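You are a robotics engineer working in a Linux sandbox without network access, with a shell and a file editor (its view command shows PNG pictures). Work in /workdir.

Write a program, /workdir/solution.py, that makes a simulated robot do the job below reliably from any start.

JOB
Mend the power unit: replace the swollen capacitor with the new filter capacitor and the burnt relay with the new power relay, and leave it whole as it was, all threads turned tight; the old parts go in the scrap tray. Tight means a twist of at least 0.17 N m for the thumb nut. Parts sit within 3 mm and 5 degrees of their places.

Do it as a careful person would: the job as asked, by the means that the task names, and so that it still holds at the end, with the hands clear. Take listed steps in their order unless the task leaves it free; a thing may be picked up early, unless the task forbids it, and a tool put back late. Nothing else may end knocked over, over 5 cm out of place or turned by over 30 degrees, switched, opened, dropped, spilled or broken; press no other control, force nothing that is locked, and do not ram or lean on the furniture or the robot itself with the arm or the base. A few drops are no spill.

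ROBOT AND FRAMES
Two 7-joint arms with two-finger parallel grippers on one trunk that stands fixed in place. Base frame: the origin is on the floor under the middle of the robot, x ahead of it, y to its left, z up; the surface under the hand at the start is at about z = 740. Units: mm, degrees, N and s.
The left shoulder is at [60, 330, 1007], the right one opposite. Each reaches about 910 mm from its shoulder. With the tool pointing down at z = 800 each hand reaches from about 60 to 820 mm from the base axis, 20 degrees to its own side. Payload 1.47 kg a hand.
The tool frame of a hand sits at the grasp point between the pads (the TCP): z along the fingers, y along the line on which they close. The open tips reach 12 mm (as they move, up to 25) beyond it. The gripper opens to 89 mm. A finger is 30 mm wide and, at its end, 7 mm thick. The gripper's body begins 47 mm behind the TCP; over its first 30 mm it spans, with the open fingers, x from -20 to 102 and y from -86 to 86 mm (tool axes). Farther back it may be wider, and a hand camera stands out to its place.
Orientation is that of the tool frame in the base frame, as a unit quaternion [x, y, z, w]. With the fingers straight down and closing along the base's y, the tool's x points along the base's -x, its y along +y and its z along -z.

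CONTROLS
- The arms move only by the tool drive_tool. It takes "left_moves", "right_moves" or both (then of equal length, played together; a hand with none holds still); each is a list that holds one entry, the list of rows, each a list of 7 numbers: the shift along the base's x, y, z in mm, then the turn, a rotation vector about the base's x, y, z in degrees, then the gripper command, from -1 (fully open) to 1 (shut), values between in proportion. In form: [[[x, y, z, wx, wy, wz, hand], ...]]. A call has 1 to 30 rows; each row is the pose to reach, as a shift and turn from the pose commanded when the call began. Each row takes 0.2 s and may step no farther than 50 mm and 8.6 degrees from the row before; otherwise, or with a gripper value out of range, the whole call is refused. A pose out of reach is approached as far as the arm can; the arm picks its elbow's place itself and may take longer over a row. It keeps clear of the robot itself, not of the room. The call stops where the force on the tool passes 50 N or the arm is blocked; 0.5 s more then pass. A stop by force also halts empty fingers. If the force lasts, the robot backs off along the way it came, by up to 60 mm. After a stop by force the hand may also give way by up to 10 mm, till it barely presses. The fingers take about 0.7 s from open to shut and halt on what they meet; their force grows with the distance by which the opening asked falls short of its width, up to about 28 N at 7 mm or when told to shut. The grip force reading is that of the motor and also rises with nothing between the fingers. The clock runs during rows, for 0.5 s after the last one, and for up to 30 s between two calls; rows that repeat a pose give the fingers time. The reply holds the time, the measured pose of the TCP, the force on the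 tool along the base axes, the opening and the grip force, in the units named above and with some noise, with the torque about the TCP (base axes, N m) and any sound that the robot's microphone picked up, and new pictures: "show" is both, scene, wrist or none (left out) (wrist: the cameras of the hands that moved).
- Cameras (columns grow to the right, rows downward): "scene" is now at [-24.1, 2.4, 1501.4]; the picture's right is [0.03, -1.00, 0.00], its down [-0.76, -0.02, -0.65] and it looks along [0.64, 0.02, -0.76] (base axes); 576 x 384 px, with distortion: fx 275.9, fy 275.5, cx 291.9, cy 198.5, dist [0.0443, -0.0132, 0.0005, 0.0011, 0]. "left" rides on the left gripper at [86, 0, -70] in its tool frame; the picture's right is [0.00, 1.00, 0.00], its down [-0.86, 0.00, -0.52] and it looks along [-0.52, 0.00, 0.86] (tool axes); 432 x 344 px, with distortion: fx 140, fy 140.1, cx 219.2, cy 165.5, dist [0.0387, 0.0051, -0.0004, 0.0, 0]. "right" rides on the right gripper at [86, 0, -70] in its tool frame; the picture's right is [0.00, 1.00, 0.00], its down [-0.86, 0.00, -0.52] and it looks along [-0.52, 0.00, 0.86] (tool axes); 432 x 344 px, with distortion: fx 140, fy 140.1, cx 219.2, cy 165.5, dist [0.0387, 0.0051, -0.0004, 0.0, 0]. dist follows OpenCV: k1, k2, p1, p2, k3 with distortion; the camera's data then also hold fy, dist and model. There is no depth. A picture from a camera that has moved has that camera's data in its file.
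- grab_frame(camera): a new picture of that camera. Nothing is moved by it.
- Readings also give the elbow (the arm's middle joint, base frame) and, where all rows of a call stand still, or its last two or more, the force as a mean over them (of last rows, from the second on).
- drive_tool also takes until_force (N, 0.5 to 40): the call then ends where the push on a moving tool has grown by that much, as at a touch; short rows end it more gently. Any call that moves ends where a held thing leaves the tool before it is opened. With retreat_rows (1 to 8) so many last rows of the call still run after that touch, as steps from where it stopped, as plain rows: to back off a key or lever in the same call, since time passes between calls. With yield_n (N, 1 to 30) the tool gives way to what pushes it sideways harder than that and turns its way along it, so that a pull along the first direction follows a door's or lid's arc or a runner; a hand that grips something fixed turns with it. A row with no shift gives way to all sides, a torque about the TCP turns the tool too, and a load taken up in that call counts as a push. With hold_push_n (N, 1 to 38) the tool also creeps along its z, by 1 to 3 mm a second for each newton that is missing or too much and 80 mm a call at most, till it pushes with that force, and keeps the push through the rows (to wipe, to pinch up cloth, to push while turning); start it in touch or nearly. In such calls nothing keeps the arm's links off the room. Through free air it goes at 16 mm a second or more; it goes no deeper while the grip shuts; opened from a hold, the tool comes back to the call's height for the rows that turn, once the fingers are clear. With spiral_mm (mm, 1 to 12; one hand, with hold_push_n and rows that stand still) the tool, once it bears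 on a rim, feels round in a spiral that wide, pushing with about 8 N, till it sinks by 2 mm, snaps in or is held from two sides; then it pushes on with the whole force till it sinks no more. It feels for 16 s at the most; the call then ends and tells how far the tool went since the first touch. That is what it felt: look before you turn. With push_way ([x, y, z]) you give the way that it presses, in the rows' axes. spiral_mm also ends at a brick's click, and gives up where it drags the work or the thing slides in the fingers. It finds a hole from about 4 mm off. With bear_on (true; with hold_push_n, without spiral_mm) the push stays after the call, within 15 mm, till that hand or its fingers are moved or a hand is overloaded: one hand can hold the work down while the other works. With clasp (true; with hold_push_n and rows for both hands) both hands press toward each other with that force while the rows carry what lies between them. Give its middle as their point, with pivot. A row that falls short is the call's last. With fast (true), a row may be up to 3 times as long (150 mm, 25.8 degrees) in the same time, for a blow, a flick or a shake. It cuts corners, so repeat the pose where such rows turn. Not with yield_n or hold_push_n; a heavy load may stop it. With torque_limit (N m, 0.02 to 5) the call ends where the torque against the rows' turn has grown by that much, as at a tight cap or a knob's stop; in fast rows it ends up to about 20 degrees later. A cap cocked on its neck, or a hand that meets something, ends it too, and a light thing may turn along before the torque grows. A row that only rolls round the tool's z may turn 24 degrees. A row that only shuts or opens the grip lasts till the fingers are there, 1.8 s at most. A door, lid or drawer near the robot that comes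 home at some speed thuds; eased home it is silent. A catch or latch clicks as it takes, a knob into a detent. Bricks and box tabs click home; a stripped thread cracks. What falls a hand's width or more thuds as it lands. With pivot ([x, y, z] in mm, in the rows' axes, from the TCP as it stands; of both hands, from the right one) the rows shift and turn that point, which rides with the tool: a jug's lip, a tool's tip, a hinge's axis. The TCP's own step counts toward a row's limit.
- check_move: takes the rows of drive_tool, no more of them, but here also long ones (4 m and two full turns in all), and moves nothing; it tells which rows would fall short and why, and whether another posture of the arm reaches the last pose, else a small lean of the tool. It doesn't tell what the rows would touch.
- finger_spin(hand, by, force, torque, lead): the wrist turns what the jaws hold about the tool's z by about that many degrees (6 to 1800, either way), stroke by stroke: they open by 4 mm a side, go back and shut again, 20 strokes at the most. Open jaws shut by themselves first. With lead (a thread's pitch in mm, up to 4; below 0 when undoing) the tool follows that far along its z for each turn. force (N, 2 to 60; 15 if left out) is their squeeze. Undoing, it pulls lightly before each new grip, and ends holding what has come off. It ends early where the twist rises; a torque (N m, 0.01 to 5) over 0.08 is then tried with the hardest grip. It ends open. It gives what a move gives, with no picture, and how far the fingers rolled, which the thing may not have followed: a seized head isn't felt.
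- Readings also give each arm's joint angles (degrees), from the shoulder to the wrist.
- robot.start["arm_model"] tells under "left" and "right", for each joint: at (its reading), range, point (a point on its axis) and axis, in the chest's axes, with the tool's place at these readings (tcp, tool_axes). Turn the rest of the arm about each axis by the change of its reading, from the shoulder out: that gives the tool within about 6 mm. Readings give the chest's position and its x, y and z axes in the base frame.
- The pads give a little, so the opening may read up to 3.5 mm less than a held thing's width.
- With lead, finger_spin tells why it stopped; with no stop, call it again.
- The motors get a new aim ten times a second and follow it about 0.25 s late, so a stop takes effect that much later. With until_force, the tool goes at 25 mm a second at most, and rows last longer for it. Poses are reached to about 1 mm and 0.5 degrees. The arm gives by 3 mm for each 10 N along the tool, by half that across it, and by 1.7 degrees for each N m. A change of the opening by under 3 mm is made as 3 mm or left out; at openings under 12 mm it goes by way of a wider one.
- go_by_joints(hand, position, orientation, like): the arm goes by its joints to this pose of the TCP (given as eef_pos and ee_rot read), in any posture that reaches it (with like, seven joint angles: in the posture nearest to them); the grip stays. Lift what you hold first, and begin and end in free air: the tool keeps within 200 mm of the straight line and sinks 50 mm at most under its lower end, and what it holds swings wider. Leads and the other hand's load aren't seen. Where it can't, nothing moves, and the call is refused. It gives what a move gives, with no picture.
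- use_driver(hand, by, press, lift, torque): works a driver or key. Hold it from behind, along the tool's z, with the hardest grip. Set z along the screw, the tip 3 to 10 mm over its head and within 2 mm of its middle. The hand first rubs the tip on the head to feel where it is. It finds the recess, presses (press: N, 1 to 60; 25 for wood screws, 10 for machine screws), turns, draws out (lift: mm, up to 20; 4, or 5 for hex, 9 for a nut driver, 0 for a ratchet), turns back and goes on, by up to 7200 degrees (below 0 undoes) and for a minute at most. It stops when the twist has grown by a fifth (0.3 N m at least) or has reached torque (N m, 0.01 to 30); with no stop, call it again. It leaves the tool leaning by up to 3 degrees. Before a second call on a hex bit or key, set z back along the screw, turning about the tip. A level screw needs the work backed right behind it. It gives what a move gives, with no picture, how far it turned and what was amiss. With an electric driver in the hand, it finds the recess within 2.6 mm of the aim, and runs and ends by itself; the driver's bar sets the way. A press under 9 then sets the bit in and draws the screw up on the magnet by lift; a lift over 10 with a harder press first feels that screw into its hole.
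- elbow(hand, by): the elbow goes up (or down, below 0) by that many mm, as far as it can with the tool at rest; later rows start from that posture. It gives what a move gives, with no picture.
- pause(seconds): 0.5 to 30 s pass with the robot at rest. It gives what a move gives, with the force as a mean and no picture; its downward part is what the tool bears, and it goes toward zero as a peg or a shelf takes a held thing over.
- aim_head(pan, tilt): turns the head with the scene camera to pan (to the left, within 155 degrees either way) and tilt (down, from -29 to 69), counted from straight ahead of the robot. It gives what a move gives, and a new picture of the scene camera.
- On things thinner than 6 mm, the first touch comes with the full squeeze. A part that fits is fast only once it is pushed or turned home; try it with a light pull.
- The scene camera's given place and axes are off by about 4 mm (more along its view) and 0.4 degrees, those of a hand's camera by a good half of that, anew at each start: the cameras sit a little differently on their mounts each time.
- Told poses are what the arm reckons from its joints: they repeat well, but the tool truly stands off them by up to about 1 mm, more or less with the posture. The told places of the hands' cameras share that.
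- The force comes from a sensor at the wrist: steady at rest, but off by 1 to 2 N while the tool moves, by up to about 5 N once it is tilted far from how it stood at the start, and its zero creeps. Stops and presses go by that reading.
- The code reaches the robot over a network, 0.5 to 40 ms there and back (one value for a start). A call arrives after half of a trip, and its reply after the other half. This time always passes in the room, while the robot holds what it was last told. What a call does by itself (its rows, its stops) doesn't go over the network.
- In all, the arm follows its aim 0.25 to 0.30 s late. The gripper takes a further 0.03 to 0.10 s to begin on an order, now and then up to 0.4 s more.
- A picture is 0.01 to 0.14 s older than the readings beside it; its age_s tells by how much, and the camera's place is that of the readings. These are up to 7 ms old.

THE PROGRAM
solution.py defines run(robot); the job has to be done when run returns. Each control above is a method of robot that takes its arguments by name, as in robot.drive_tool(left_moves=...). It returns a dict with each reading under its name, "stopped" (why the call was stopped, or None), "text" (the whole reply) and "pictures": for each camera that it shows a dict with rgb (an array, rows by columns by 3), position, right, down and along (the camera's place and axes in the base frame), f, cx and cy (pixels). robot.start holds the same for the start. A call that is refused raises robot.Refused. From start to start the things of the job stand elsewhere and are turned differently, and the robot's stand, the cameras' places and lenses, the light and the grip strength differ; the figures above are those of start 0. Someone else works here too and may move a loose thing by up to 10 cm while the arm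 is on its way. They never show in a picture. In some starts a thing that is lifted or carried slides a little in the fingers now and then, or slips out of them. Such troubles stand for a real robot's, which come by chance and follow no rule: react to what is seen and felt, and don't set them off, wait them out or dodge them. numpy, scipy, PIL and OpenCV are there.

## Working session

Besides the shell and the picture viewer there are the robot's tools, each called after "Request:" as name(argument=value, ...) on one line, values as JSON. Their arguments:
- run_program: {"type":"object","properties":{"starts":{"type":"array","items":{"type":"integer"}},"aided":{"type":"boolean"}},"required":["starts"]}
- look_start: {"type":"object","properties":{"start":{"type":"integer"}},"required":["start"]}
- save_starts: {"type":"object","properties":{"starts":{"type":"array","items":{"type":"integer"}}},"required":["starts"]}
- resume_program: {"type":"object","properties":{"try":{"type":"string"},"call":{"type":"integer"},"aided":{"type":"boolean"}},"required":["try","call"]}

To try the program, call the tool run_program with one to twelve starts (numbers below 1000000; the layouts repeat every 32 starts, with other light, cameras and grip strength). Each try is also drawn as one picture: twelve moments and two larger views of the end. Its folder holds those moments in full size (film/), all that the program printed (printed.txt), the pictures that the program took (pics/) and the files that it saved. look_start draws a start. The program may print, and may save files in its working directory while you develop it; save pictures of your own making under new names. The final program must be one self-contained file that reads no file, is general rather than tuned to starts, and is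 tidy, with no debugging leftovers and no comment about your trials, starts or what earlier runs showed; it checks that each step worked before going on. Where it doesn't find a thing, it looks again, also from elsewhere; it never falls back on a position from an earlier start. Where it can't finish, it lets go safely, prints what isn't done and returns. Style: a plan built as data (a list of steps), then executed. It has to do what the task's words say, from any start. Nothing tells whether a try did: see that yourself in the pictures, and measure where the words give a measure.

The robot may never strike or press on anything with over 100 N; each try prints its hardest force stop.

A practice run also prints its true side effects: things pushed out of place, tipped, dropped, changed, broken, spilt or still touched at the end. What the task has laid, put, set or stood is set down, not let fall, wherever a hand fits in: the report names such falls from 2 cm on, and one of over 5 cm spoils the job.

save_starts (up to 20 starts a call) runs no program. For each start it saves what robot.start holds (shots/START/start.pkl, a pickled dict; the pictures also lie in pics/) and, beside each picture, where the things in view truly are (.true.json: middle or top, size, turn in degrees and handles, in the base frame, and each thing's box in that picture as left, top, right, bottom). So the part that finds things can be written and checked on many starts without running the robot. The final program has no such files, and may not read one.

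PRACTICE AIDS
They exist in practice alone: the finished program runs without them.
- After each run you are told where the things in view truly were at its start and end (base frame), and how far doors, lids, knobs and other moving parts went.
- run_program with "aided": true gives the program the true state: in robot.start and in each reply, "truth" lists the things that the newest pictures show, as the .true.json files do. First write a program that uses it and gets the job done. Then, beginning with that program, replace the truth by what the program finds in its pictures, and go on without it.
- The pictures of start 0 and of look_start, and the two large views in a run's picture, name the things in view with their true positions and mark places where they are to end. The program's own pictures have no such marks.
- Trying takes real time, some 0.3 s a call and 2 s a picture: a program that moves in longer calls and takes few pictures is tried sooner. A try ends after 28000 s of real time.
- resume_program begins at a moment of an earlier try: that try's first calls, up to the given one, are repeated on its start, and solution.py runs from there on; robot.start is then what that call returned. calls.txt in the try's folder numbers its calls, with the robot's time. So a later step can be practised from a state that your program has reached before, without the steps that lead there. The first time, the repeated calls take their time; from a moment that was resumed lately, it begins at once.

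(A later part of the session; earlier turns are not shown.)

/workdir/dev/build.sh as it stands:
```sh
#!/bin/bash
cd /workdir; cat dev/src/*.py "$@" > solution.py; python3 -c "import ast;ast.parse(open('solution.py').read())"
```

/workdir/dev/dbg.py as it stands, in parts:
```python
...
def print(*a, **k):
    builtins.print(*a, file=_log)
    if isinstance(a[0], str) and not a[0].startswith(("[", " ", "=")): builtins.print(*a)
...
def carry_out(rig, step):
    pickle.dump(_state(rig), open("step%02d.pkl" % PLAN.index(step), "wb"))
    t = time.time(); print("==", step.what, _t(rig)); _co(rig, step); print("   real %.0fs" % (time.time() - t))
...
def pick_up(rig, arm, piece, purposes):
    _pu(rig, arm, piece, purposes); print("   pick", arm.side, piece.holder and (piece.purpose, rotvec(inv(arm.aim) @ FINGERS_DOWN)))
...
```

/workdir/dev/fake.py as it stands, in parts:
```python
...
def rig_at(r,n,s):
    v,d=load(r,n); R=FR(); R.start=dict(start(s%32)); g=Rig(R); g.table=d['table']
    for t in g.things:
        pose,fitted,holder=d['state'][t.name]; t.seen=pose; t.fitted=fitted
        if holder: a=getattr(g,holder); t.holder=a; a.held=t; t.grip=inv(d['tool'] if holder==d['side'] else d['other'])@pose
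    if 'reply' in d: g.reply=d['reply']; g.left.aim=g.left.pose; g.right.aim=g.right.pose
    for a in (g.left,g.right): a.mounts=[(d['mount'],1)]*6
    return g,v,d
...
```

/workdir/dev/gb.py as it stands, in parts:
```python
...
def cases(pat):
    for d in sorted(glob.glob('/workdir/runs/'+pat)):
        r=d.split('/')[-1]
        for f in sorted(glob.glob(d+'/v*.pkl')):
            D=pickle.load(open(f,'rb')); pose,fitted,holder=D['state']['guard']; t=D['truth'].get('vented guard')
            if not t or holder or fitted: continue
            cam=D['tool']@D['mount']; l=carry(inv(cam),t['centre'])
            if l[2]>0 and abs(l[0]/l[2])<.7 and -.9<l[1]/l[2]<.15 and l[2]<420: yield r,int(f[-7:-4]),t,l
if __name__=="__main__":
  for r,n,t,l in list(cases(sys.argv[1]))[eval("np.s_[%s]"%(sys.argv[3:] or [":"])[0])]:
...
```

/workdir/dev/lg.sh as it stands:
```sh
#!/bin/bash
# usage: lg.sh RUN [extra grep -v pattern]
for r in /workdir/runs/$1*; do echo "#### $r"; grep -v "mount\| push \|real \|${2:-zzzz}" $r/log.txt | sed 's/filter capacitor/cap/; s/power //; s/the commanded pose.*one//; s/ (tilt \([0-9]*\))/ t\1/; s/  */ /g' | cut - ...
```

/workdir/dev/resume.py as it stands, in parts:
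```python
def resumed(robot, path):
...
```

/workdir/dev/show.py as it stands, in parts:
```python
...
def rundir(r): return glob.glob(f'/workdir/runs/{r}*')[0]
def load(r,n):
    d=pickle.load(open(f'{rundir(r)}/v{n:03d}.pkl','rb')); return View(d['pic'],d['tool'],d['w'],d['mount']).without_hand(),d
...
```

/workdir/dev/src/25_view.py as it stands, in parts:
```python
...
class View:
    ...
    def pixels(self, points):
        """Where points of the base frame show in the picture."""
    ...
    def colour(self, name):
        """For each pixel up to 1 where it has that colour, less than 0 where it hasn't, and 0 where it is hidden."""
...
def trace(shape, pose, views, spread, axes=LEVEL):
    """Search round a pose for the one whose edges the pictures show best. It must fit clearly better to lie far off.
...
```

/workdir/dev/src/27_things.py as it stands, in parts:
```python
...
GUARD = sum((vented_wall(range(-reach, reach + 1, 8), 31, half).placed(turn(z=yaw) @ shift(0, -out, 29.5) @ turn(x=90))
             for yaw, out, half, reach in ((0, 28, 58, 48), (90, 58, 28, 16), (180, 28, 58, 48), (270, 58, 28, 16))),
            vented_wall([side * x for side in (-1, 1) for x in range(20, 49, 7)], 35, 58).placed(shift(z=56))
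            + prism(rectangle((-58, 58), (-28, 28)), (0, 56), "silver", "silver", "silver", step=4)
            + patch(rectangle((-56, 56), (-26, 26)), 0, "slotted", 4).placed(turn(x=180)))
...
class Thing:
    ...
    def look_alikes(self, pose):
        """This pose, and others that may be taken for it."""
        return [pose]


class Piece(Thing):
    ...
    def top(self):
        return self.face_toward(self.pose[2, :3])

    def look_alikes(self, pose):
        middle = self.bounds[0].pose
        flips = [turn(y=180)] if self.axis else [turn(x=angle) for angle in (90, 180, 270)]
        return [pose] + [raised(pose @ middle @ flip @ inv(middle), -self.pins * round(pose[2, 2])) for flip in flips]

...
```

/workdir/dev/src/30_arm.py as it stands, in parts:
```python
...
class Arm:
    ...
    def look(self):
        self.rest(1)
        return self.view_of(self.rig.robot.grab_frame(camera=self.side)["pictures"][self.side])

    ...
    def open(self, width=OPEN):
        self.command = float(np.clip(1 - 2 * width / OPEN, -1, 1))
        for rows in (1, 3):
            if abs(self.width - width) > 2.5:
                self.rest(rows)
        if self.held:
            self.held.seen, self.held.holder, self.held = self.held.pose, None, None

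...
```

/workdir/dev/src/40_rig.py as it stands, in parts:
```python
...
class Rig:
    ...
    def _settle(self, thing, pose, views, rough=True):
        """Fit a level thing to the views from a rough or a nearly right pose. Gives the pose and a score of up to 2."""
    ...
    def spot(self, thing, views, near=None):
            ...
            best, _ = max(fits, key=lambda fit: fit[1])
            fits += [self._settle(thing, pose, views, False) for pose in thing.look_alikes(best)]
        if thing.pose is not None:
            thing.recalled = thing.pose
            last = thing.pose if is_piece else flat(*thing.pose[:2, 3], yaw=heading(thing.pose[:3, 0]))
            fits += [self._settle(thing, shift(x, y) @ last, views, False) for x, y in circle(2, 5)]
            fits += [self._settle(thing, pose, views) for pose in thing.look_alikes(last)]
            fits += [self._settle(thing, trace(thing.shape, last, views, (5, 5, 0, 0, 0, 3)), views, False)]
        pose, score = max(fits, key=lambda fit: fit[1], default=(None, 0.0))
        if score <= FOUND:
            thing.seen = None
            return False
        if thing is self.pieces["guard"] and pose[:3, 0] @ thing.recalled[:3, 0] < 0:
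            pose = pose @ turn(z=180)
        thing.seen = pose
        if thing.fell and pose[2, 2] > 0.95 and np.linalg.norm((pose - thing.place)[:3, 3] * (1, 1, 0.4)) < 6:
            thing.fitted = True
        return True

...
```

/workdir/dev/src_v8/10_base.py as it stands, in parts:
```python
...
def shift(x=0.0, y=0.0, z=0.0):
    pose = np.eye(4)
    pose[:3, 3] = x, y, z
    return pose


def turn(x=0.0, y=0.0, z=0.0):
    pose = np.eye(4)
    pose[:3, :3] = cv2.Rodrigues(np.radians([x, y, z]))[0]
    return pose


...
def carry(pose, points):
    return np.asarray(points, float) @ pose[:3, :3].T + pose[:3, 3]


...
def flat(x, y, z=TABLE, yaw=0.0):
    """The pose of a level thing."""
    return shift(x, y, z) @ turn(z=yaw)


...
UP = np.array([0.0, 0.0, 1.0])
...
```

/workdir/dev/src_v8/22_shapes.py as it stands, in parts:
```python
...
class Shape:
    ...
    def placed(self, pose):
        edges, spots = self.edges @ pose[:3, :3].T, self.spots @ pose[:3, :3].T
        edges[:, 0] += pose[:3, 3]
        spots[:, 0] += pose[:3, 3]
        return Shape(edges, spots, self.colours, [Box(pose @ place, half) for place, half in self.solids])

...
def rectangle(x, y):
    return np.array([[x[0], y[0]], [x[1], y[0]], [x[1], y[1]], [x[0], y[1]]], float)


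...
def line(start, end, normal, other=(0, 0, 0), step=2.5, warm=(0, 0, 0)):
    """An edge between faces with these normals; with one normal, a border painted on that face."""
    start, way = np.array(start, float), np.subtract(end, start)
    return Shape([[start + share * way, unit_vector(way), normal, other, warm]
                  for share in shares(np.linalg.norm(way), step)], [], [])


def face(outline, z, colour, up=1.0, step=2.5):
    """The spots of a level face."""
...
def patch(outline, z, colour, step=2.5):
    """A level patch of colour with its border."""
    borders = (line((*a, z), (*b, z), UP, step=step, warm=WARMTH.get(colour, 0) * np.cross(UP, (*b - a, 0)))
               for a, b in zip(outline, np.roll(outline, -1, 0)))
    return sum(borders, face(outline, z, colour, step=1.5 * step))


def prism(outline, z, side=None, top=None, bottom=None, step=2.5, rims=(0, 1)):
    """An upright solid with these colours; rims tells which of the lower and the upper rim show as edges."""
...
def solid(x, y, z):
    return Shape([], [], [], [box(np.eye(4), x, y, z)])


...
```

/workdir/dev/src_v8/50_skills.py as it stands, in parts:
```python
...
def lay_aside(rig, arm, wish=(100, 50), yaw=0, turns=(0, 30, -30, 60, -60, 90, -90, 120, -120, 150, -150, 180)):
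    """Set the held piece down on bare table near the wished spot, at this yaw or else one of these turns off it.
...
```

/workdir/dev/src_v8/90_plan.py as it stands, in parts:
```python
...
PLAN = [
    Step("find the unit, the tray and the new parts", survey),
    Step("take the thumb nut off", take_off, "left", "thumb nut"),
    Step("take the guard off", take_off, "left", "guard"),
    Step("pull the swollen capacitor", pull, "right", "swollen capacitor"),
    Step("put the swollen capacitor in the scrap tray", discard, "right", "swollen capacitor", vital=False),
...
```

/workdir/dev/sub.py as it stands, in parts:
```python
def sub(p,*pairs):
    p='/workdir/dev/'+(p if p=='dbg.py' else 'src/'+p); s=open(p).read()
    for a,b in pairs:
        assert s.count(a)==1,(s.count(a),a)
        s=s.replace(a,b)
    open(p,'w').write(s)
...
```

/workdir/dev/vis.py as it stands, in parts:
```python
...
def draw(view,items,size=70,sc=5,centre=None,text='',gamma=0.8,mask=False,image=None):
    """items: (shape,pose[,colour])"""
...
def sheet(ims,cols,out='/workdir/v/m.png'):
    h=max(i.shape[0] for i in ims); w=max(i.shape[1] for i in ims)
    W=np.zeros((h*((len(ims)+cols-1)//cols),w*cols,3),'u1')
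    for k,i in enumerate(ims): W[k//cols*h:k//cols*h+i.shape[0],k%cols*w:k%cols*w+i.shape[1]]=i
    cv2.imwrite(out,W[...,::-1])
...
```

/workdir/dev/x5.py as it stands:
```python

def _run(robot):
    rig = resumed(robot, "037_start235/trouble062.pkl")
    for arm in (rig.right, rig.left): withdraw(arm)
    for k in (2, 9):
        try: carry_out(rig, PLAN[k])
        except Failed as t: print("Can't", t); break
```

```bash
cd /workdir; dev/lg.sh 039
```

```text
#### /workdir/runs/039_start235
== take the guard off [65 165s]
[69 168s] v5 spot guard at [588.3 -94.6 768.3] yaw -12.4 tilt 180 ERR [-1.7 -0.6 0.3] yaw 179.6 t180 [0.91, 0.91, 0.91] 8.4s
== put the guard back [69 168s]
[72 178s] v6 spot guard at [588.7 -94.3 768.2] yaw -12.3 tilt 180 ERR [-1.3 -0.3 0.2] yaw 179.7 t180 [0.78, 0.78, 0.78] 8.0s
 traced at [588.6 -94.2 768. ] yaw -12.3 tilt 179 ERR [-1.4 -0.2 0. ] yaw 179.7 t180
[77 191s] v7 spot guard at [589.1 -94.6 768.3] yaw -12.5 tilt 180 ERR [-0.9 -0.6 0.3] yaw 179.5 t180 [1.14, 1.14, 1.14] 9.4s
 traced at [588.9 -94.5 768. ] yaw -12.4 tilt 180 ERR [-1.1 -0.5 -0. ] yaw 179.6 t180
[81 206s] shut left 56.0 grip 27.6 [-0.8 0.1 0.3]
 pick left ('tip', array([-23.4, -29.9, 75.2]))
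 carried in 2 calls: least x over edge 85, top 115
 feel set_down short 16.1
[92 228s] v8 spot guard at [530.1 137.5 797.9] yaw -120.1 tilt 90 ERR [ 0.1 -0.5 -0.1] yaw -90.1 t90 [1.17, 1.16, 1.16] 7.6s
 traced at [530.4 137.5 797.8] yaw -120.2 tilt 90 ERR [ 0.4 -0.5 -0.2] yaw -90.2 t90
[97 243s] v9 spot guard at [529.3 137.5 798.3] yaw -120.7 tilt 90 ERR [-0.7 -0.5 0.3] yaw -90.7 t90 [1.41, 1.41, 1.39] 6.6s
 traced at [529.5 137.7 797.6] yaw -120.5 tilt 90 ERR [-0.5 -0.3 -0.4] yaw -90.5 t90
[101 255s] shut left 56.0 grip 28.3 [-0.3 0.7 -0.3]
 pick left ('tip', array([-17.9, -31.8, 57.6]))
 carried in 2 calls: least x over edge 85, top 85
 feel set_down short 15.6
[113 278s] v10 spot guard at [525.1 115. 768.4] yaw -0.7 tilt 180 ERR [-0.9 -0. 0.4] yaw 179.3 t180 [1.1, 1.1, 1.1] 7.6s
 traced at [525.1 115.1 768.3] yaw -0.6 tilt 180 ERR [-0.9 0.1 0.3] yaw 179.4 t180
[118 292s] v11 spot guard at [524.8 114.1 767.8] yaw -0.3 tilt 0 ERR [-1.2 -0.9 -0.2] yaw 179.7 t180 [1.25, 1.24, 1.24] 5.5s
 traced at [525. 114.9 767.4] yaw -0.4 tilt 0 ERR [-1. -0.1 -0.6] yaw 179.6 t180
[121 301s] v12 spot guard at [525. 114.2 768.4] yaw -0.7 tilt 180 ERR [-1. -0.8 0.4] yaw 179.3 t180 [1.11, 1.11, 1.1] 5.9s
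 traced at [525. 114.3 768. ] yaw -0.6 tilt 180 ERR [-1. -0.7 0. ] yaw 179.4 t180
[125 310s] v13 spot guard at [524.7 114.2 767.8] yaw -0.2 tilt 0 ERR [-1.3 -0.8 -0.2] yaw 179.8 t180 [1.3, 1.29, 1.29] 6.6s
 traced at [524.8 114.4 767.8] yaw -0.3 tilt 0 ERR [-1.2 -0.6 -0.2] yaw 179.7 t180
[128 319s] v14 spot guard at [525.2 114.8 768.2] yaw -0.7 tilt 180 ERR [-0.8 -0.2 0.2] yaw 179.3 t180 [1.06, 1.06, 1.06] 6.8s
 traced at [525.1 114.9 768. ] yaw -0.6 tilt 180 ERR [-0.9 -0.1 -0. ] yaw 179.4 t180
[132 329s] v15 spot guard at [526.1 114.1 767.7] yaw -1.5 tilt 0 ERR [ 0.1 -0.9 -0.3] yaw 178.5 t180 [1.24, 1.24, 1.23] 6.7s
 traced at [525.3 114.7 767.4] yaw -0.6 tilt 0 ERR [-0.7 -0.3 -0.6] yaw 179.4 t180
[135 338s] v16 spot guard at [525.1 114.4 768.2] yaw -0.6 tilt 180 ERR [-0.9 -0.6 0.2] yaw 179.4 t180 [1.1, 1.1, 1.09] 6.7s
 traced at [525.1 114.6 767.7] yaw -0.4 tilt 180 ERR [-0.9 -0.4 -0.3] yaw 179.6 t180
[139 348s] v17 spot guard at [524.9 114. 768. ] yaw -0.5 tilt 180 ERR [-1.1 -1. -0. ] yaw 179.5 t180 [1.27, 1.27, 1.27] 6.5s
 traced at [525. 114.6 767.7] yaw -0.6 tilt 180 ERR [-1. -0.4 -0.3] yaw 179.4 t180
put the guard back: the guard can't be made out well enough
[145 361s] v18 spot guard at [525. 114.5 768.4] yaw -0.7 tilt 180 ERR [-1. -0.5 0.4] yaw 179.3 t180 [1.19, 1.19, 1.19] 7.6s
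 traced at [525. 114.6 767.7] yaw -0.6 tilt 180 ERR [-1. -0.4 -0.3] yaw 179.4 t180
[149 372s] v19 spot guard at [524.6 114.2 767.9] yaw -0.2 tilt 0 ERR [-1.4 -0.8 -0.1] yaw 179.8 t180 [1.26, 1.26, 1.26] 5.7s
 traced at [524.6 114.4 768. ] yaw -0.1 tilt 0 ERR [-1.4 -0.6 -0. ] yaw 179.9 t180
[152 380s] v20 spot guard at [525. 114.5 768.2] yaw -0.6 tilt 180 ERR [-1. -0.5 0.2] yaw 179.4 t180 [1.08, 1.08, 1.08] 6.4s
 traced at [525. 114.6 768.1] yaw -0.5 tilt 180 ERR [-1. -0.4 0.1] yaw 179.5 t180
[156 390s] v21 spot guard at [525.2 114.2 768.1] yaw -0.6 tilt 180 ERR [-0.8 -0.8 0.1] yaw 179.4 t180 [1.23, 1.23, 1.23] 5.6s
 traced at [525.1 114.6 768. ] yaw -0.5 tilt 180 ERR [-0.9 -0.4 -0. ] yaw 179.5 t180
[160 402s] shut left 56.0 grip 27.8 [-0.3 -0.1 0.2]
 pick left ('tip', array([27.1, 27.3, 86.5]))
 carried in 2 calls: least x over edge 70, top 91
 feel set_down short 16.5
[174 424s] v22 spot guard at [518.7 115.5 798.7] yaw 0.1 tilt 90 ERR [-1.3 0.5 0.7] yaw -89.9 t90 [1.08, 0.9, 0.85] 6.0s
 traced at [518.9 115.4 798.4] yaw -0.0 tilt 90 ERR [-1.1 0.4 0.4] yaw -90.0 t90
[179 435s] v23 spot guard at [518.6 115.8 798.1] yaw 0.2 tilt 90 ERR [-1.4 0.8 0.1] yaw -89.8 t90 [1.15, 1.15, 1.15] 5.4s
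 traced at [519. 115.8 797.9] yaw 0.3 tilt 89 ERR [-1. 0.8 -0.1] yaw -89.7 t90
[183 446s] shut left 56.0 grip 27.9 [-0.9 0.5 -0.4]
 pick left ('tip', array([ 0.3, 34.4, 0.2]))
 carried in 2 calls: least x over edge 115, top 93
 feel set_down short 16.5
[201 480s] v24 spot guard at [ 560.4 -215. 768.4] yaw -90.3 tilt 0 ERR [-0.6 1. 0.4] yaw -0.3 t0 [1.44, 1.44, 1.44] 7.7s
 traced at [ 560.3 -214.7 768.1] yaw -90.3 tilt 0 ERR [-0.7 1.3 0.1] yaw -0.3 t0
[208 498s] v25 spot guard at [ 560.4 -215.4 768.1] yaw -90.1 tilt 0 ERR [-0.6 0.6 0.1] yaw -0.1 t0 [1.51, 1.51, 1.51] 4.6s
 traced at [ 560.4 -215.3 767.9] yaw -90.1 tilt 0 ERR [-0.6 0.7 -0.1] yaw -0.1 t0
[212 509s] shut left 58.9 grip 27.6 [-0.8 0.2 2.4]
 pick left ('move', array([-7.6, -0.2, -0.1]))
 feel set_down short 16.7
[223 527s] v26 spot guard at [ 524.6 -139.5 768.6] yaw -0.2 tilt 0 ERR [-0.4 -0.5 0.6] yaw -0.2 t0 [1.34, 1.34, 1.34] 4.7s
 traced at [ 524.6 -139.6 768.3] yaw -0.2 tilt 0 ERR [-0.4 -0.6 0.3] yaw -0.2 t0
[228 537s] v27 spot guard at [ 524.7 -139.6 768.4] yaw -0.2 tilt 0 ERR [-0.3 -0.6 0.4] yaw -0.2 t0 [1.46, 1.46, 1.46] 5.0s
 traced at [ 524.6 -139.5 768.1] yaw -0.2 tilt 0 ERR [-0.4 -0.5 0.1] yaw -0.2 t0
[232 548s] shut left 56.0 grip 28.2 [-0.4 0.1 0. ]
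 pick left ('use', array([-0. , -0.1, 89.8]))
[236 558s] v28 held guard moved [-0.3 0. 4.6] [ 0. 0.3 -0. ] ERR [ 0.7 -0.3 0.5] yaw -0.3 t0
[236 558s] v28 spot unit at [664.2 79.3 785.6] yaw -90.5 tilt 0 ERR [-0.8 -0.7 0.6] yaw -0.5 t0 [1.21, 1.2, 1.2] 0.4s
[240 561s] v29 held guard moved [ 0.1 -0. -0.1] [0. 0. 0.] ERR [-0.1 -0.4 0.4] yaw -0.4 t0
 [244 567s] touch [0. 5. 0.] xyh [0.4 4.5 8.9] rot [-0.2 0.1 0.2] F [-0.6 0.3 4. ] T [10. 20. 0.] ([665.0, 36.0, 804.0], -90.0, 0)
 [247 572s] touch [0. 0. 0.] xyh [ 0.8 -0.1 -0.5] rot [-0.1 -0. 0.3] F [0. 0.4 3.9] T [ 20. -210. 30.] ([665.0, 31.0, 795.0], -90.0, 0)
 [247 572s] let go xyh [ 0.8 -0.1 -0.5] rot [-0.1 -0. 0.3] F [0. 0.4 3.9] T [ 20. -210. 30.] ([665.0, 31.0, 795.0], -90.0, 0)
```

```bash
cd /workdir/dev; cat > g3.py <<'E'
from gb import *
ims=[]
for n in (8,9,11,13,12,22,23,25):
    g,v,d=rig_at('039_start235',n,235); p2=pickle.load(open(f'{rundir("039")}/f{n:03d}_guard.pkl','rb'))[1]
    ims.append(draw(v,[(GUARD,p2)],(130,130),3,text=str(n))); m=(v.colour('slotted')+.6)/1.6; ims.append(draw(v,[],(130,130),3,v.pixels(carry(p2,GUARD.middle))))
sheet(ims,4)
E
python3 g3.py
```

```text
(no output)
```

View /workdir/v/m.png

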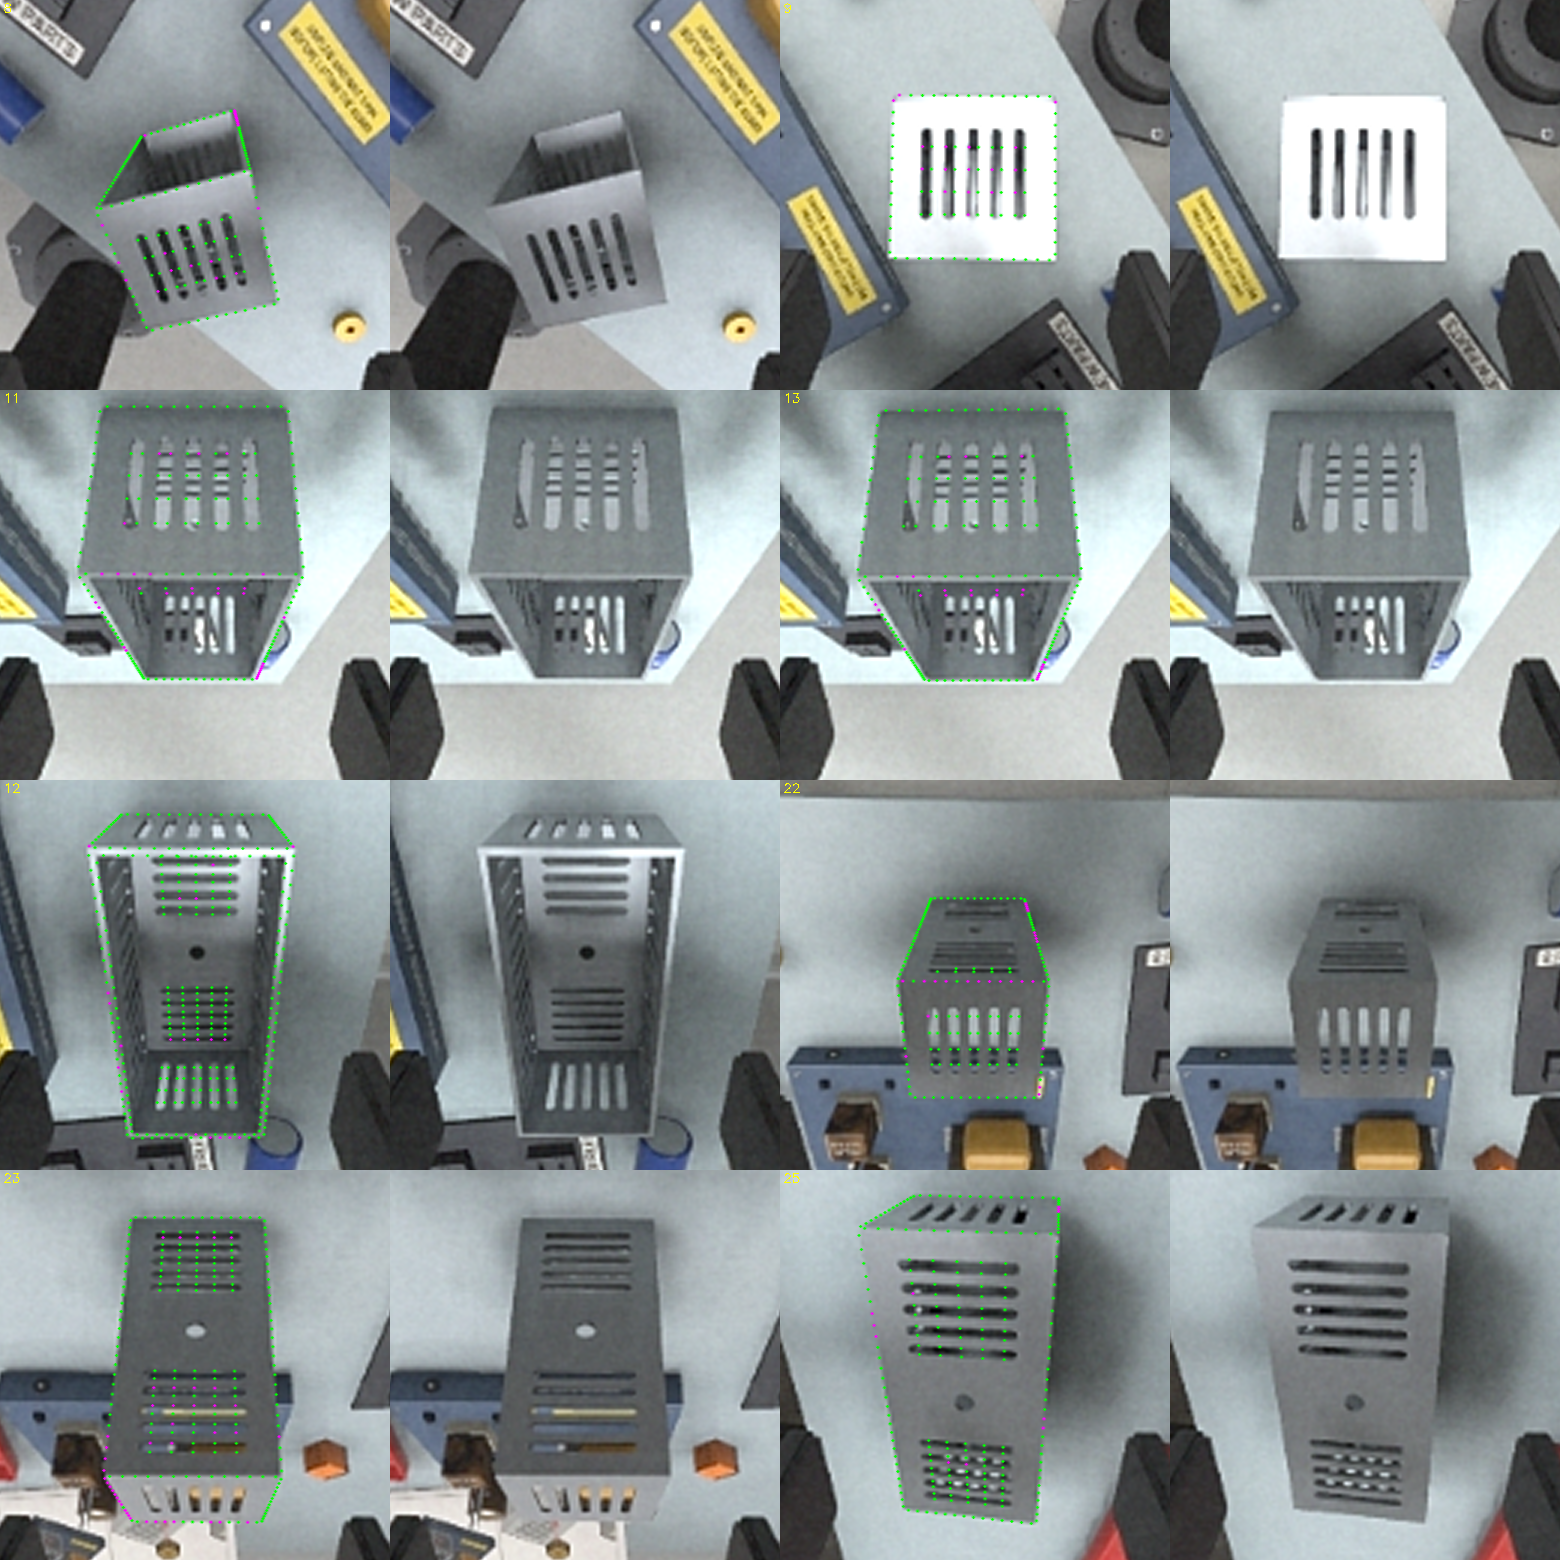

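```bash
cd /workdir/dev; cat > g4.py <<'E'
from gb import *
# scores of the four look-alikes at a known pose
import pickle
C=[]
for r,n,t,l in list(cases('039*'))+list(cases('038*'))[2:]+list(cases('037_start2[24]*'))[::2]:
    if l[2]>240: continue
    g,v,d=rig_at(r,n,235); G=g.pieces['guard']; c=np.array(t['centre'],float)
    if t['tilt']==0: P=flat(*c,t['yaw']+90)@shift(z=-28)
    elif t['tilt']==180: P=flat(*c,t['yaw']+90)@turn(x=180)@shift(z=-28)
    else:
        yaw=-120.2 if (r[:3]=='038' or n<12) else 180   # heading of the closed top
        P=flat(*c,yaw)@turn(y=90)@shift(z=-28)
    C.append((r,n,t['tilt'],v,G,P,g))
def ev(shape,show=True):
    M=[]
    for r,n,tilt,v,G,P,g in C:
        G.shape=shape
        P1=trace(shape,P,[v],(1.5,1.5,1,0,0,1.5))
        s=[g._settle(G,p,[v],False)[1] for p in G.look_alikes(P1)]
        M.append((tilt,n,s[0],s[0]-max(s[1:])))
    for k in (0,180,90): print(k,' '.join('%d:%.2f/%+.2f'%m[1:] for m in M if m[0]==k))
def model(cut=.5,ws=4,wp=0,wo=1,base='silver',oc='slotted'):
    def wall(slots,length,half):
        borders=(line((x+side,-length/2,z),(x+side,length/2,z),normal,normal*cut,step=7) for x in slots for side in(-1.6,1.6) for z,normal in((0,UP),(-1.5,-UP)))
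        fields=(face(rectangle((x-3.5,x+3.5),(-length/2,length/2)),0,'slotted',ws,7) for x in slots)
        return sum((*borders,*fields),solid((-half,half),(-28,27),(-1.8,0)))
    S=sum((wall(range(-reach,reach+1,8),31,half).placed(turn(z=yaw)@shift(0,-out,29.5)@turn(x=90)) for yaw,out,half,reach in((0,28,58,48),(90,58,28,16),(180,28,58,48),(270,58,28,16))),
       wall([side*x for side in(-1,1) for x in range(20,49,7)],35,58).placed(shift(z=56))+prism(rectangle((-58,58),(-28,28)),(0,56),base,base,base,step=4)+patch(rectangle((-56,56),(-26,26)),0,None,4).placed(turn(x=180))+face(rectangle((-56,56),(-26,26)),0,oc,-wo,6))
    if wp:
        for s in(-1,1): S+=face(rectangle((-14,14),sorted((s*7,s*24))),56,'not slotted',wp,4)+face(rectangle((-54,54),sorted((s*22,s*25))),56,'not slotted',wp,4)
    return S
if __name__=='__main__':
  for kw in eval(sys.argv[1]): print(kw); ev(model(**kw))
E
python3 g4.py "[dict(),dict(cut=.8)]" > /tmp/a.txt & python3 g4.py "[dict(cut=.8,ws=2,wp=2,wo=2),dict(cut=.8,ws=2,wp=4,wo=3)]"; wait; cat /tmp/a.txt
```

```text
{'cut': 0.8, 'ws': 2, 'wp': 2, 'wo': 2}
0 25:1.42/+0.32 26:1.19/+0.31 27:1.31/+0.31 11:1.14/+0.33 21:1.13/+0.40 27:1.24/+0.28 11:0.82/+0.07 21:0.82/+0.07 24:1.22/+0.28 34:1.24/+0.29 36:1.25/+0.28 38:1.23/+0.32 29:1.16/+0.33 27:1.38/+0.31
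180 5:0.81/-0.04 6:0.74/+0.00 7:1.17/+0.30 10:1.03/+0.14 11:1.13/-0.05 12:1.13/+0.03 13:1.14/-0.07 14:1.09/+0.02 15:1.13/-0.02 16:1.10/+0.08 17:1.15/-0.05 18:1.22/+0.17 19:1.11/-0.07 20:1.10/+0.03 21:1.13/-0.03 7:1.19/+0.31
90 8:0.93/-0.12 9:1.38/-0.00 22:1.00/+0.14 23:1.17/+0.28 8:0.98/-0.07 9:0.96/-0.07 10:0.57/-0.29 11:0.76/-0.21 15:0.89/+0.03 16:0.87/+0.06 17:1.05/+0.01 18:1.18/+0.05 19:1.10/+0.15 20:1.19/+0.03 21:1.05/+0.17 32:1.12/+0.03 33:1.07/+0.00 34:1.19/+0.01 35:1.15/+0.00 36:1.19/+0.01 37:1.12/+0.01 38:1.19/+0.03
{'cut': 0.8, 'ws': 2, 'wp': 4, 'wo': 3}
0 25:1.49/+0.40 26:1.26/+0.38 27:1.38/+0.39 11:1.23/+0.42 21:1.22/+0.47 27:1.31/+0.35 11:0.83/+0.07 21:0.84/+0.08 24:1.29/+0.34 34:1.31/+0.35 36:1.32/+0.34 38:1.30/+0.39 29:1.23/+0.41 27:1.45/+0.39
180 5:0.83/-0.06 6:0.74/-0.02 7:1.22/+0.40 10:1.08/+0.19 11:1.12/-0.07 12:1.16/+0.06 13:1.14/-0.08 14:1.12/+0.05 15:1.13/-0.03 16:1.14/+0.12 17:1.15/-0.07 18:1.27/+0.22 19:1.10/-0.09 20:1.13/+0.06 21:1.13/-0.02 7:1.24/+0.41
90 8:0.89/-0.18 9:1.38/-0.00 22:1.06/+0.20 23:1.26/+0.36 8:0.95/-0.11 9:0.95/-0.08 10:0.52/-0.40 11:0.73/-0.25 15:0.89/+0.00 16:0.87/+0.02 17:1.05/+0.01 18:1.18/+0.05 19:1.13/+0.17 20:1.19/+0.03 21:1.10/+0.21 32:1.12/+0.03 33:1.07/+0.00 34:1.19/+0.01 35:1.15/+0.00 36:1.19/+0.01 37:1.12/+0.01 38:1.19/+0.03
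{}
0 25:1.50/+0.48 26:1.34/+0.45 27:1.45/+0.51 11:1.10/+0.37 21:1.09/+0.52 27:1.34/+0.41 11:0.92/+0.12 21:0.92/+0.16 24:1.29/+0.38 34:1.39/+0.48 36:1.40/+0.48 38:1.41/+0.50 29:1.32/+0.46 27:1.44/+0.44
180 5:0.91/+0.10 6:0.79/+0.13 7:1.14/+0.07 10:1.10/+0.16 11:1.25/-0.01 12:1.09/+0.11 13:1.26/-0.03 14:1.06/+0.14 15:1.25/-0.03 16:1.10/+0.20 17:1.26/-0.00 18:1.19/+0.16 19:1.24/-0.02 20:1.08/+0.15 21:1.22/-0.03 7:1.16/+0.01
90 8:1.12/-0.04 9:1.38/-0.02 22:1.09/+0.25 23:1.15/+0.37 8:1.14/-0.01 9:1.14/-0.06 10:0.84/-0.01 11:0.99/-0.06 15:1.02/+0.05 16:1.04/+0.10 17:1.30/+0.01 18:1.33/+0.07 19:1.19/+0.24 20:1.31/+0.01 21:1.10/+0.30 32:1.26/+0.04 33:1.23/-0.02 34:1.30/+0.02 35:1.26/-0.02 36:1.33/+0.01 37:1.25/-0.02 38:1.34/+0.04
{'cut': 0.8}
0 25:1.48/+0.30 26:1.24/+0.27 27:1.36/+0.29 11:1.14/+0.29 21:1.12/+0.41 27:1.31/+0.26 11:0.90/+0.10 21:0.88/+0.07 24:1.27/+0.26 34:1.30/+0.28 36:1.30/+0.26 38:1.28/+0.30 29:1.21/+0.30 27:1.43/+0.28
180 5:0.84/-0.07 6:0.79/+0.03 7:1.07/-0.04 10:0.95/-0.11 11:1.27/-0.03 12:1.09/-0.11 13:1.27/-0.06 14:1.06/-0.11 15:1.27/-0.01 16:1.07/-0.05 17:1.29/-0.04 18:1.13/-0.08 19:1.26/-0.03 20:1.07/-0.10 21:1.24/-0.04 7:1.08/-0.03
90 8:1.15/-0.00 9:1.55/-0.00 22:1.04/+0.11 23:1.16/+0.21 8:1.19/+0.01 9:1.10/-0.06 10:0.82/-0.08 11:0.95/-0.11 15:1.01/+0.04 16:0.99/+0.08 17:1.22/+0.02 18:1.35/+0.06 19:1.18/+0.15 20:1.36/+0.05 21:1.09/+0.17 32:1.29/+0.05 33:1.25/+0.00 34:1.36/+0.01 35:1.32/+0.01 36:1.36/+0.01 37:1.30/+0.01 38:1.36/+0.05
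```

```bash
cd /workdir/dev; cat > e.py <<'E'
from sub import *
sub('40_rig.py',('''        pose, score = max(fits, key=lambda fit: fit[1], default=(None, 0.0))
''','''        if thing.shape is GUARD and thing.pose is not None:  # From many sides it looks much the same either way up.
            fits = [(pose, score + 0.07 * (pose[:3, 2] @ thing.pose[:3, 2] > 0.7)) for pose, score in fits]
        pose, score = max(fits, key=lambda fit: fit[1], default=(None, 0.0))
'''),('''        if thing is self.pieces["guard"] and pose[:3, 0] @ thing.recalled[:3, 0] < 0:''','''        if thing.shape is GUARD and pose[:3, 0] @ thing.recalled[:3, 0] < 0:'''))
E
PYTHONPATH=. python3 e.py; ./build.sh dev/dbg.py dev/resume.py dev/x5.py
```

```text
(no output)
```

Request:
resume_program(try="037_start235", call=62, aided=true)

```text
start 235: the program ran to its end; ended at 327 s after 82 calls; force stops 0; side effects: none; picture: runs/040_start235/film.png
truly, at the start (base frame, mm): vented guard middle [665.0, 32.0, 795.0], turned -90.0 degrees; filter capacitor middle [484.0, 244.0, 755.0], turned 177.0 degrees; power relay middle [721.0, 230.0, 753.0], turned 51.0 degrees; thumb nut middle [665.0, 32.0, 829.0], turned -90.0 degrees; burnt relay middle [634.0, 32.0, 788.0], turned -90.0 degrees; psu scrap top [684.0, -99.0, 744.0], turned -12.0 degrees; spares holder middle [579.0, 257.0, 747.0], turned -84.0 degrees; power unit middle [665.0, 80.0, 785.0], turned -90.0 degrees
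truly, at the end (base frame, mm): vented guard middle [665.0, 31.0, 795.0], turned -90.0 degrees; filter capacitor middle [484.0, 244.0, 755.0], turned 177.0 degrees; power relay middle [721.0, 230.0, 753.0], turned 51.0 degrees; thumb nut middle [527.0, -20.0, 746.0], turned -134.0 degrees; swollen capacitor middle [696.0, 32.0, 791.0], turned -90.0 degrees; burnt relay middle [634.0, 32.0, 788.0], turned -90.0 degrees; psu scrap top [686.0, -100.0, 744.0], turned -12.0 degrees; power unit middle [665.0, 80.0, 785.0], turned -90.0 degrees; scrap tray middle [686.0, -100.0, 751.0], turned -12.0 degrees; leaflet middle [924.0, -44.0, 873.0], turned -79.0 degrees; spares holder middle [579.0, 257.0, 747.0], turned -84.0 degrees; microfibre cloth middle [623.0, -512.0, 853.0], its own corners [[530.0, -415.0, 853.0], [524.0, -600.0, 853.0], [710.0, -607.0, 853.0], [716.0, -422.0, 853.0]], 100% lying open
```

```bash
cd /workdir; dev/lg.sh 040 traced
```

```text
#### /workdir/runs/040_start235
== take the guard off [65 165s]
[69 168s] v5 spot guard at [588.4 -94.4 768.6] yaw -12.4 tilt 180 ERR [-1.6 -0.4 0.6] yaw 179.6 t180 [0.9, 0.9, 0.9] 7.1s
== put the guard back [69 168s]
[72 177s] v6 spot guard at [588.4 -94. 768.5] yaw -12.3 tilt 180 ERR [-1.6 0. 0.5] yaw 179.7 t180 [0.78, 0.78, 0.78] 8.0s
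[77 190s] v7 spot guard at [589. -94.5 768.4] yaw -12.3 tilt 180 ERR [-1. -0.5 0.4] yaw 179.7 t180 [1.16, 1.16, 1.16] 7.8s
[81 204s] shut left 56.0 grip 27.8 [-0.3 0.6 0.2]
 pick left ('tip', array([-23.3, -30. , 75.3]))
 carried in 2 calls: least x over edge 85, top 113
 feel set_down short 16.3
[92 225s] v8 spot guard at [529.7 138.1 798.3] yaw 59.6 tilt 90 ERR [-0.3 0.1 0.3] yaw 89.6 t90 [1.18, 1.17, 1.17] 6.8s
[96 239s] v9 spot guard at [528.8 137.5 798.1] yaw 59.6 tilt 90 ERR [-1.2 -0.5 0.1] yaw 89.6 t90 [1.36, 1.35, 1.35] 8.3s
[100 254s] shut left 56.0 grip 27.7 [-0.8 0.1 -0.1]
 pick left ('tip', array([18.2, 31.4, 57.5]))
 carried in 8 calls: least x over edge 85, top 97
 feel set_down short 15.8
[118 276s] v10 spot guard at [525.1 107.6 768.1] yaw -0.3 tilt 0 ERR [ 0.1 -0.4 0.1] yaw -0.3 t0 [1.38, 1.37, 1.37] 7.3s
[122 286s] v11 spot guard at [524.9 107.9 768.2] yaw -0.2 tilt 0 ERR [-0.1 -0.1 0.2] yaw -0.2 t0 [1.42, 1.42, 1.42] 5.9s
[126 299s] shut left 56.0 grip 27.9 [-0.6 0.3 0.2]
 pick left ('use', array([-0.4, -0.2, 89.8]))
[130 308s] v12 held guard moved [-0.7 0. 0.5] [ 0. -0.5 0. ] ERR [ 0.7 -0.6 -0.1] yaw -0.4 t0
[130 308s] v12 spot unit at [664.6 79.4 785.2] yaw -90.6 tilt 0 ERR [-0.4 -0.6 0.2] yaw -0.6 t0 [1.18, 1.18, 1.18] 0.4s
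[134 312s] v13 held guard moved [-0. 0. -0.] [-0.1 0.1 -0. ] ERR [-0.1 0.2 0.1] yaw -0.4 t0
 [138 318s] touch [0. 5. 0.] xyh [0.4 4.7 9.3] rot [-0.1 -0. 0.2] F [-0.6 0.4 3.8] T [-10. 80. -10.] ([665.0, 36.0, 804.0], -90.0, 0)
 [141 322s] touch [0. 0. 0.] xyh [ 0.8 -0.2 -0.3] rot [ 0.1 -0.1 0.3] F [-0.3 0.4 3.8] T [-60. 200. 0.] ([665.0, 31.0, 795.0], -90.0, 0)
 [141 322s] let go xyh [ 0.8 -0.2 -0.3] rot [ 0.1 -0.1 0.3] F [-0.3 0.4 3.8] T [-60. 200. 0.] ([665.0, 31.0, 795.0], -90.0, 0)
```

```bash
cd /workdir/dev; cat > x6.py <<'E'

def _run(robot):
    rig = resumed(robot, "040_start235/v008.pkl"); g = rig.pieces["guard"]; rig.left.look()
    g.seen = pickle.load(open("/workdir/runs/040_start235/f008_guard.pkl", "rb"))[1]
    g.tips_left = lambda top: 0 if abs(top[1]) > 0.5 else 1
    pick_up(rig, rig.left, g, ("tip",)); lay_aside(rig, rig.left, (100, 50), 30)
    del g.tips_left; g.recalled, g.seen = g.seen, None
    carry_out(rig, PLAN[9])
E
./build.sh dev/dbg.py dev/resume.py dev/x6.py; python3 -c "
import pickle;print(pickle.load(open('/workdir/runs/040_start235/v008.pkl','rb'))['call'])"; sed -n 90,94p ../runs/040_start235/calls.txt
```

```text
92
90 224.4 s drive_tool
91 225.2 s drive_tool
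92 225.2 s grab_frame
93 233.1 s drive_tool
94 238.3 s drive_tool
```

Request:
resume_program(try="040_start235", call=92, aided=true)

```text
start 235: the program ran to its end; ended at 246 s after 13 calls; force stops 0; side effects: psu guard is still touched; picture: runs/041_start235/film.png
truly, at the start (base frame, mm): vented guard middle [665.0, 32.0, 795.0], turned -90.0 degrees; filter capacitor middle [484.0, 244.0, 755.0], turned 177.0 degrees; power relay middle [721.0, 230.0, 753.0], turned 51.0 degrees; thumb nut middle [665.0, 32.0, 829.0], turned -90.0 degrees; burnt relay middle [634.0, 32.0, 788.0], turned -90.0 degrees; psu scrap top [684.0, -99.0, 744.0], turned -12.0 degrees; spares holder middle [579.0, 257.0, 747.0], turned -84.0 degrees; power unit middle [665.0, 80.0, 785.0], turned -90.0 degrees
truly, at the end (base frame, mm): vented guard middle [529.0, 135.0, 819.0], turned -30.0 degrees; filter capacitor middle [484.0, 244.0, 755.0], turned 177.0 degrees; power relay middle [721.0, 230.0, 753.0], turned 51.0 degrees; thumb nut middle [527.0, -20.0, 746.0], turned -134.0 degrees; swollen capacitor middle [696.0, 32.0, 791.0], turned -90.0 degrees; burnt relay middle [634.0, 32.0, 788.0], turned -90.0 degrees; psu scrap top [686.0, -100.0, 744.0], turned -12.0 degrees; spares holder middle [579.0, 257.0, 747.0], turned -84.0 degrees; power unit middle [665.0, 80.0, 785.0], turned -90.0 degrees; scrap tray middle [686.0, -100.0, 751.0], turned -12.0 degrees; microfibre cloth middle [623.0, -512.0, 853.0], its own corners [[530.0, -415.0, 853.0], [524.0, -600.0, 853.0], [710.0, -607.0, 853.0], [716.0, -422.0, 853.0]], 100% lying open; leaflet middle [924.0, -44.0, 873.0], turned -79.0 degrees
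Traceback (most recent call last):
  File "solution.py", line 2253, in run
    try: _run(robot)
         ~~~~^^^^^^^
  File "solution.py", line 2292, in _run
    pick_up(rig, rig.left, g, ("tip",)); lay_aside(rig, rig.left, (100, 50), 30)
                                         ~~~~~~~~~^^^^^^^^^^^^^^^^^^^^^^^^^^^^^^
  File "solution.py", line 1638, in lay_aside
    poses = rig.free_poses(piece, rig.on_table(*wish)[:2], [yaw + each - ahead for each in turns])
  File "solution.py", line 1505, in free_poses
    bare = np.max([view.shows("table", points) for view in self.overview], 0) > 0.1
           ~~~~~~^^^^^^^^^^^^^^^^^^^^^^^^^^^^^^^^^^^^^^^^^^^^^^^^^^^^^^^^^^^^
ValueError: zero-size array to reduction operation maximum which has no identity
```

```bash
cd /workdir; dev/lg.sh 041 traced
```

```text
#### /workdir/runs/041_start235
[100 232s] v10 spot guard at [527.3 135.3 798.2] yaw 60.1 tilt 90 ERR [-0.7 1.3 0.2] yaw 90.1 t90 [1.26, 1.25, 1.25] 6.9s
[104 245s] shut left 55.5 grip 27.9 [-0.9 0.5 0.3]
 pick left ('tip', array([ -9. , 34.1, -29.1]))
Traceback (most recent call last):
 File "solution.py", line 2253, in run
 try: _run(robot)
 ~~~~^^^^^^^
 File "solution.py", line 2292, in _run
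 pick_up(rig, rig.left, g, ("tip",)); lay_aside(rig, rig.left, (100, 50), 30)
 ~~~~~~~~~^^^^^^^^^^^^^^^^^^^^^^^^^^^^^^
 File "solution.py", line 1638, in lay_aside
 poses = rig.free_poses(piece, rig.on_table(*wish)[:2], [yaw + each - ahead for each in turns])
 File "solution.py", line 1505, in free_poses
 bare = np.max([view.shows("table", points) for view in self.overview], 0) > 0.1
 ~~~~~~^^^^^^^^^^^^^^^^^^^^^^^^^^^^^^^^^^^^^^^^^^^^^^^^^^^^^^^^^^^^
ValueError: zero-size array to reduction operation maximum which has no identity
```

```bash
cd /workdir/dev; sed -i 's|; rig.left.look()$|; rig.left.look(); rig.overview = resumed(robot, "037_start235/trouble062.pkl").overview; _D.update(calls=93, n=9)|' x6.py; ./build.sh dev/dbg.py dev/resume.py dev/x6.py
```

```text
(no output)
```

Request:
resume_program(try="040_start235", call=92, aided=true)

```text
start 235: the program ran to its end; ended at 441 s after 105 calls; force stops 0; side effects: none; picture: runs/042_start235/film.png
truly, at the start (base frame, mm): vented guard middle [665.0, 32.0, 795.0], turned -90.0 degrees; filter capacitor middle [484.0, 244.0, 755.0], turned 177.0 degrees; power relay middle [721.0, 230.0, 753.0], turned 51.0 degrees; thumb nut middle [665.0, 32.0, 829.0], turned -90.0 degrees; burnt relay middle [634.0, 32.0, 788.0], turned -90.0 degrees; psu scrap top [684.0, -99.0, 744.0], turned -12.0 degrees; spares holder middle [579.0, 257.0, 747.0], turned -84.0 degrees; power unit middle [665.0, 80.0, 785.0], turned -90.0 degrees
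truly, at the end (base frame, mm): vented guard middle [665.0, 32.0, 795.0], turned -90.0 degrees; filter capacitor middle [484.0, 244.0, 755.0], turned 177.0 degrees; power relay middle [721.0, 230.0, 753.0], turned 51.0 degrees; thumb nut middle [527.0, -20.0, 746.0], turned -134.0 degrees; swollen capacitor middle [696.0, 32.0, 791.0], turned -90.0 degrees; burnt relay middle [634.0, 32.0, 788.0], turned -90.0 degrees; psu scrap top [686.0, -100.0, 744.0], turned -12.0 degrees; power unit middle [665.0, 80.0, 785.0], turned -90.0 degrees; scrap tray middle [686.0, -100.0, 751.0], turned -12.0 degrees; leaflet middle [924.0, -44.0, 873.0], turned -79.0 degrees; spares holder middle [579.0, 257.0, 747.0], turned -84.0 degrees; microfibre cloth middle [623.0, -512.0, 853.0], its own corners [[530.0, -415.0, 853.0], [524.0, -600.0, 853.0], [710.0, -607.0, 853.0], [716.0, -422.0, 853.0]], 100% lying open
```

```bash
cd /workdir; dev/lg.sh 042 traced
```

```text
#### /workdir/runs/042_start235
[99 232s] v10 spot guard at [527.4 135.5 798.1] yaw 60.1 tilt 90 ERR [-0.6 1.5 0.1] yaw 90.1 t90 [1.26, 1.25, 1.25] 7.1s
[103 245s] shut left 55.5 grip 28.0 [-1.2 0.5 2.6]
 pick left ('tip', array([ -8.9, 34.2, -29. ]))
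 carried in 6 calls: least x over edge 48, top 349
 feel set_down short 16.5
== put the guard back [114 272s]
[118 276s] v11 spot guard at [525.7 125.6 768.2] yaw 179.3 tilt 90 ERR [-0.3 8.6 0.2] yaw -98.7 t90 [1.36, 1.35, 1.34] 6.7s
[121 285s] v12 spot guard at [525.6 117.6 768.4] yaw -1.1 tilt 90 ERR [-0.4 0.6 0.4] yaw 80.9 t90 [1.36, 1.35, 1.31] 7.6s
[128 303s] v13 spot guard at [525.9 120.5 768.1] yaw -0.9 tilt 90 ERR [-0.1 3.5 0.1] yaw 81.1 t90 [1.42, 1.42, 1.41] 6.8s
[132 316s] shut left 55.5 grip 27.4 [-0.6 0.6 -0.3]
 pick left ('tip', array([-27.4, -27.4, 85.9]))
 carried in 8 calls: least x over edge 85, top 96
 feel set_down short 19.8
[149 337s] v14 spot guard at [525.2 104.8 798.5] yaw -1.4 tilt 90 ERR [-0.8 -1.2 0.5] yaw -90.4 t90 [1.34, 1.34, 1.33] 6.8s
[153 348s] v15 spot guard at [525. 105.7 798.3] yaw -1.5 tilt 90 ERR [-1. -0.3 0.3] yaw -90.5 t90 [1.09, 1.09, 1.09] 5.1s
[157 360s] shut left 56.0 grip 28.0 [-0.3 0. 1.2]
 pick left ('tip', array([-0.2, 34.8, -1.6]))
 carried in 3 calls: least x over edge 85, top 100
 feel set_down short 16.1
[169 389s] v16 spot guard at [525.5 122.5 768.4] yaw -0.1 tilt 0 ERR [-0.5 0.5 0.4] yaw -0.1 t0 [1.37, 1.37, 1.31] 6.1s
[174 402s] v17 spot guard at [525.3 121.5 768.3] yaw -0.0 tilt 0 ERR [-0.7 -0.5 0.3] yaw -0.0 t0 [1.46, 1.46, 1.46] 5.7s
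[178 414s] shut left 56.0 grip 28.0 [-0.6 0.2 -0.2]
 pick left ('use', array([ 0.2, -0.1, 89.9]))
[182 423s] v18 held guard moved [ 0.3 -0. -0.4] [-0. 0.2 0.1] ERR [-0.2 0.3 0.4] yaw -0.5 t0
[182 423s] v18 spot unit at [664.7 79.7 785.2] yaw -90.6 tilt 0 ERR [-0.3 -0.3 0.2] yaw -0.6 t0 [1.22, 1.22, 1.22] 0.5s
[186 426s] v19 held guard moved [ 0.1 0. -0. ] [-0. 0. 0.] ERR [-0. 0.1 0.4] yaw -0.5 t0
 [190 432s] touch [0. 5. 0.] xyh [0.4 4.7 9.1] rot [-0.3 -0.2 0.2] F [-0.6 0.1 4.2] T [10. 0. 0.] ([665.0, 37.0, 804.0], -90.0, 0)
 [193 437s] touch [0. 0. 0.] xyh [-0.1 0. -0.3] rot [0.1 0. 0.2] F [-0.3 -0.2 3.9] T [160. 110. 10.] ([665.0, 32.0, 795.0], -90.0, 0)
 [193 437s] let go xyh [-0.1 0. -0.3] rot [0.1 0. 0.2] F [-0.3 -0.2 3.9] T [160. 110. 10.] ([665.0, 32.0, 795.0], -90.0, 0)
```

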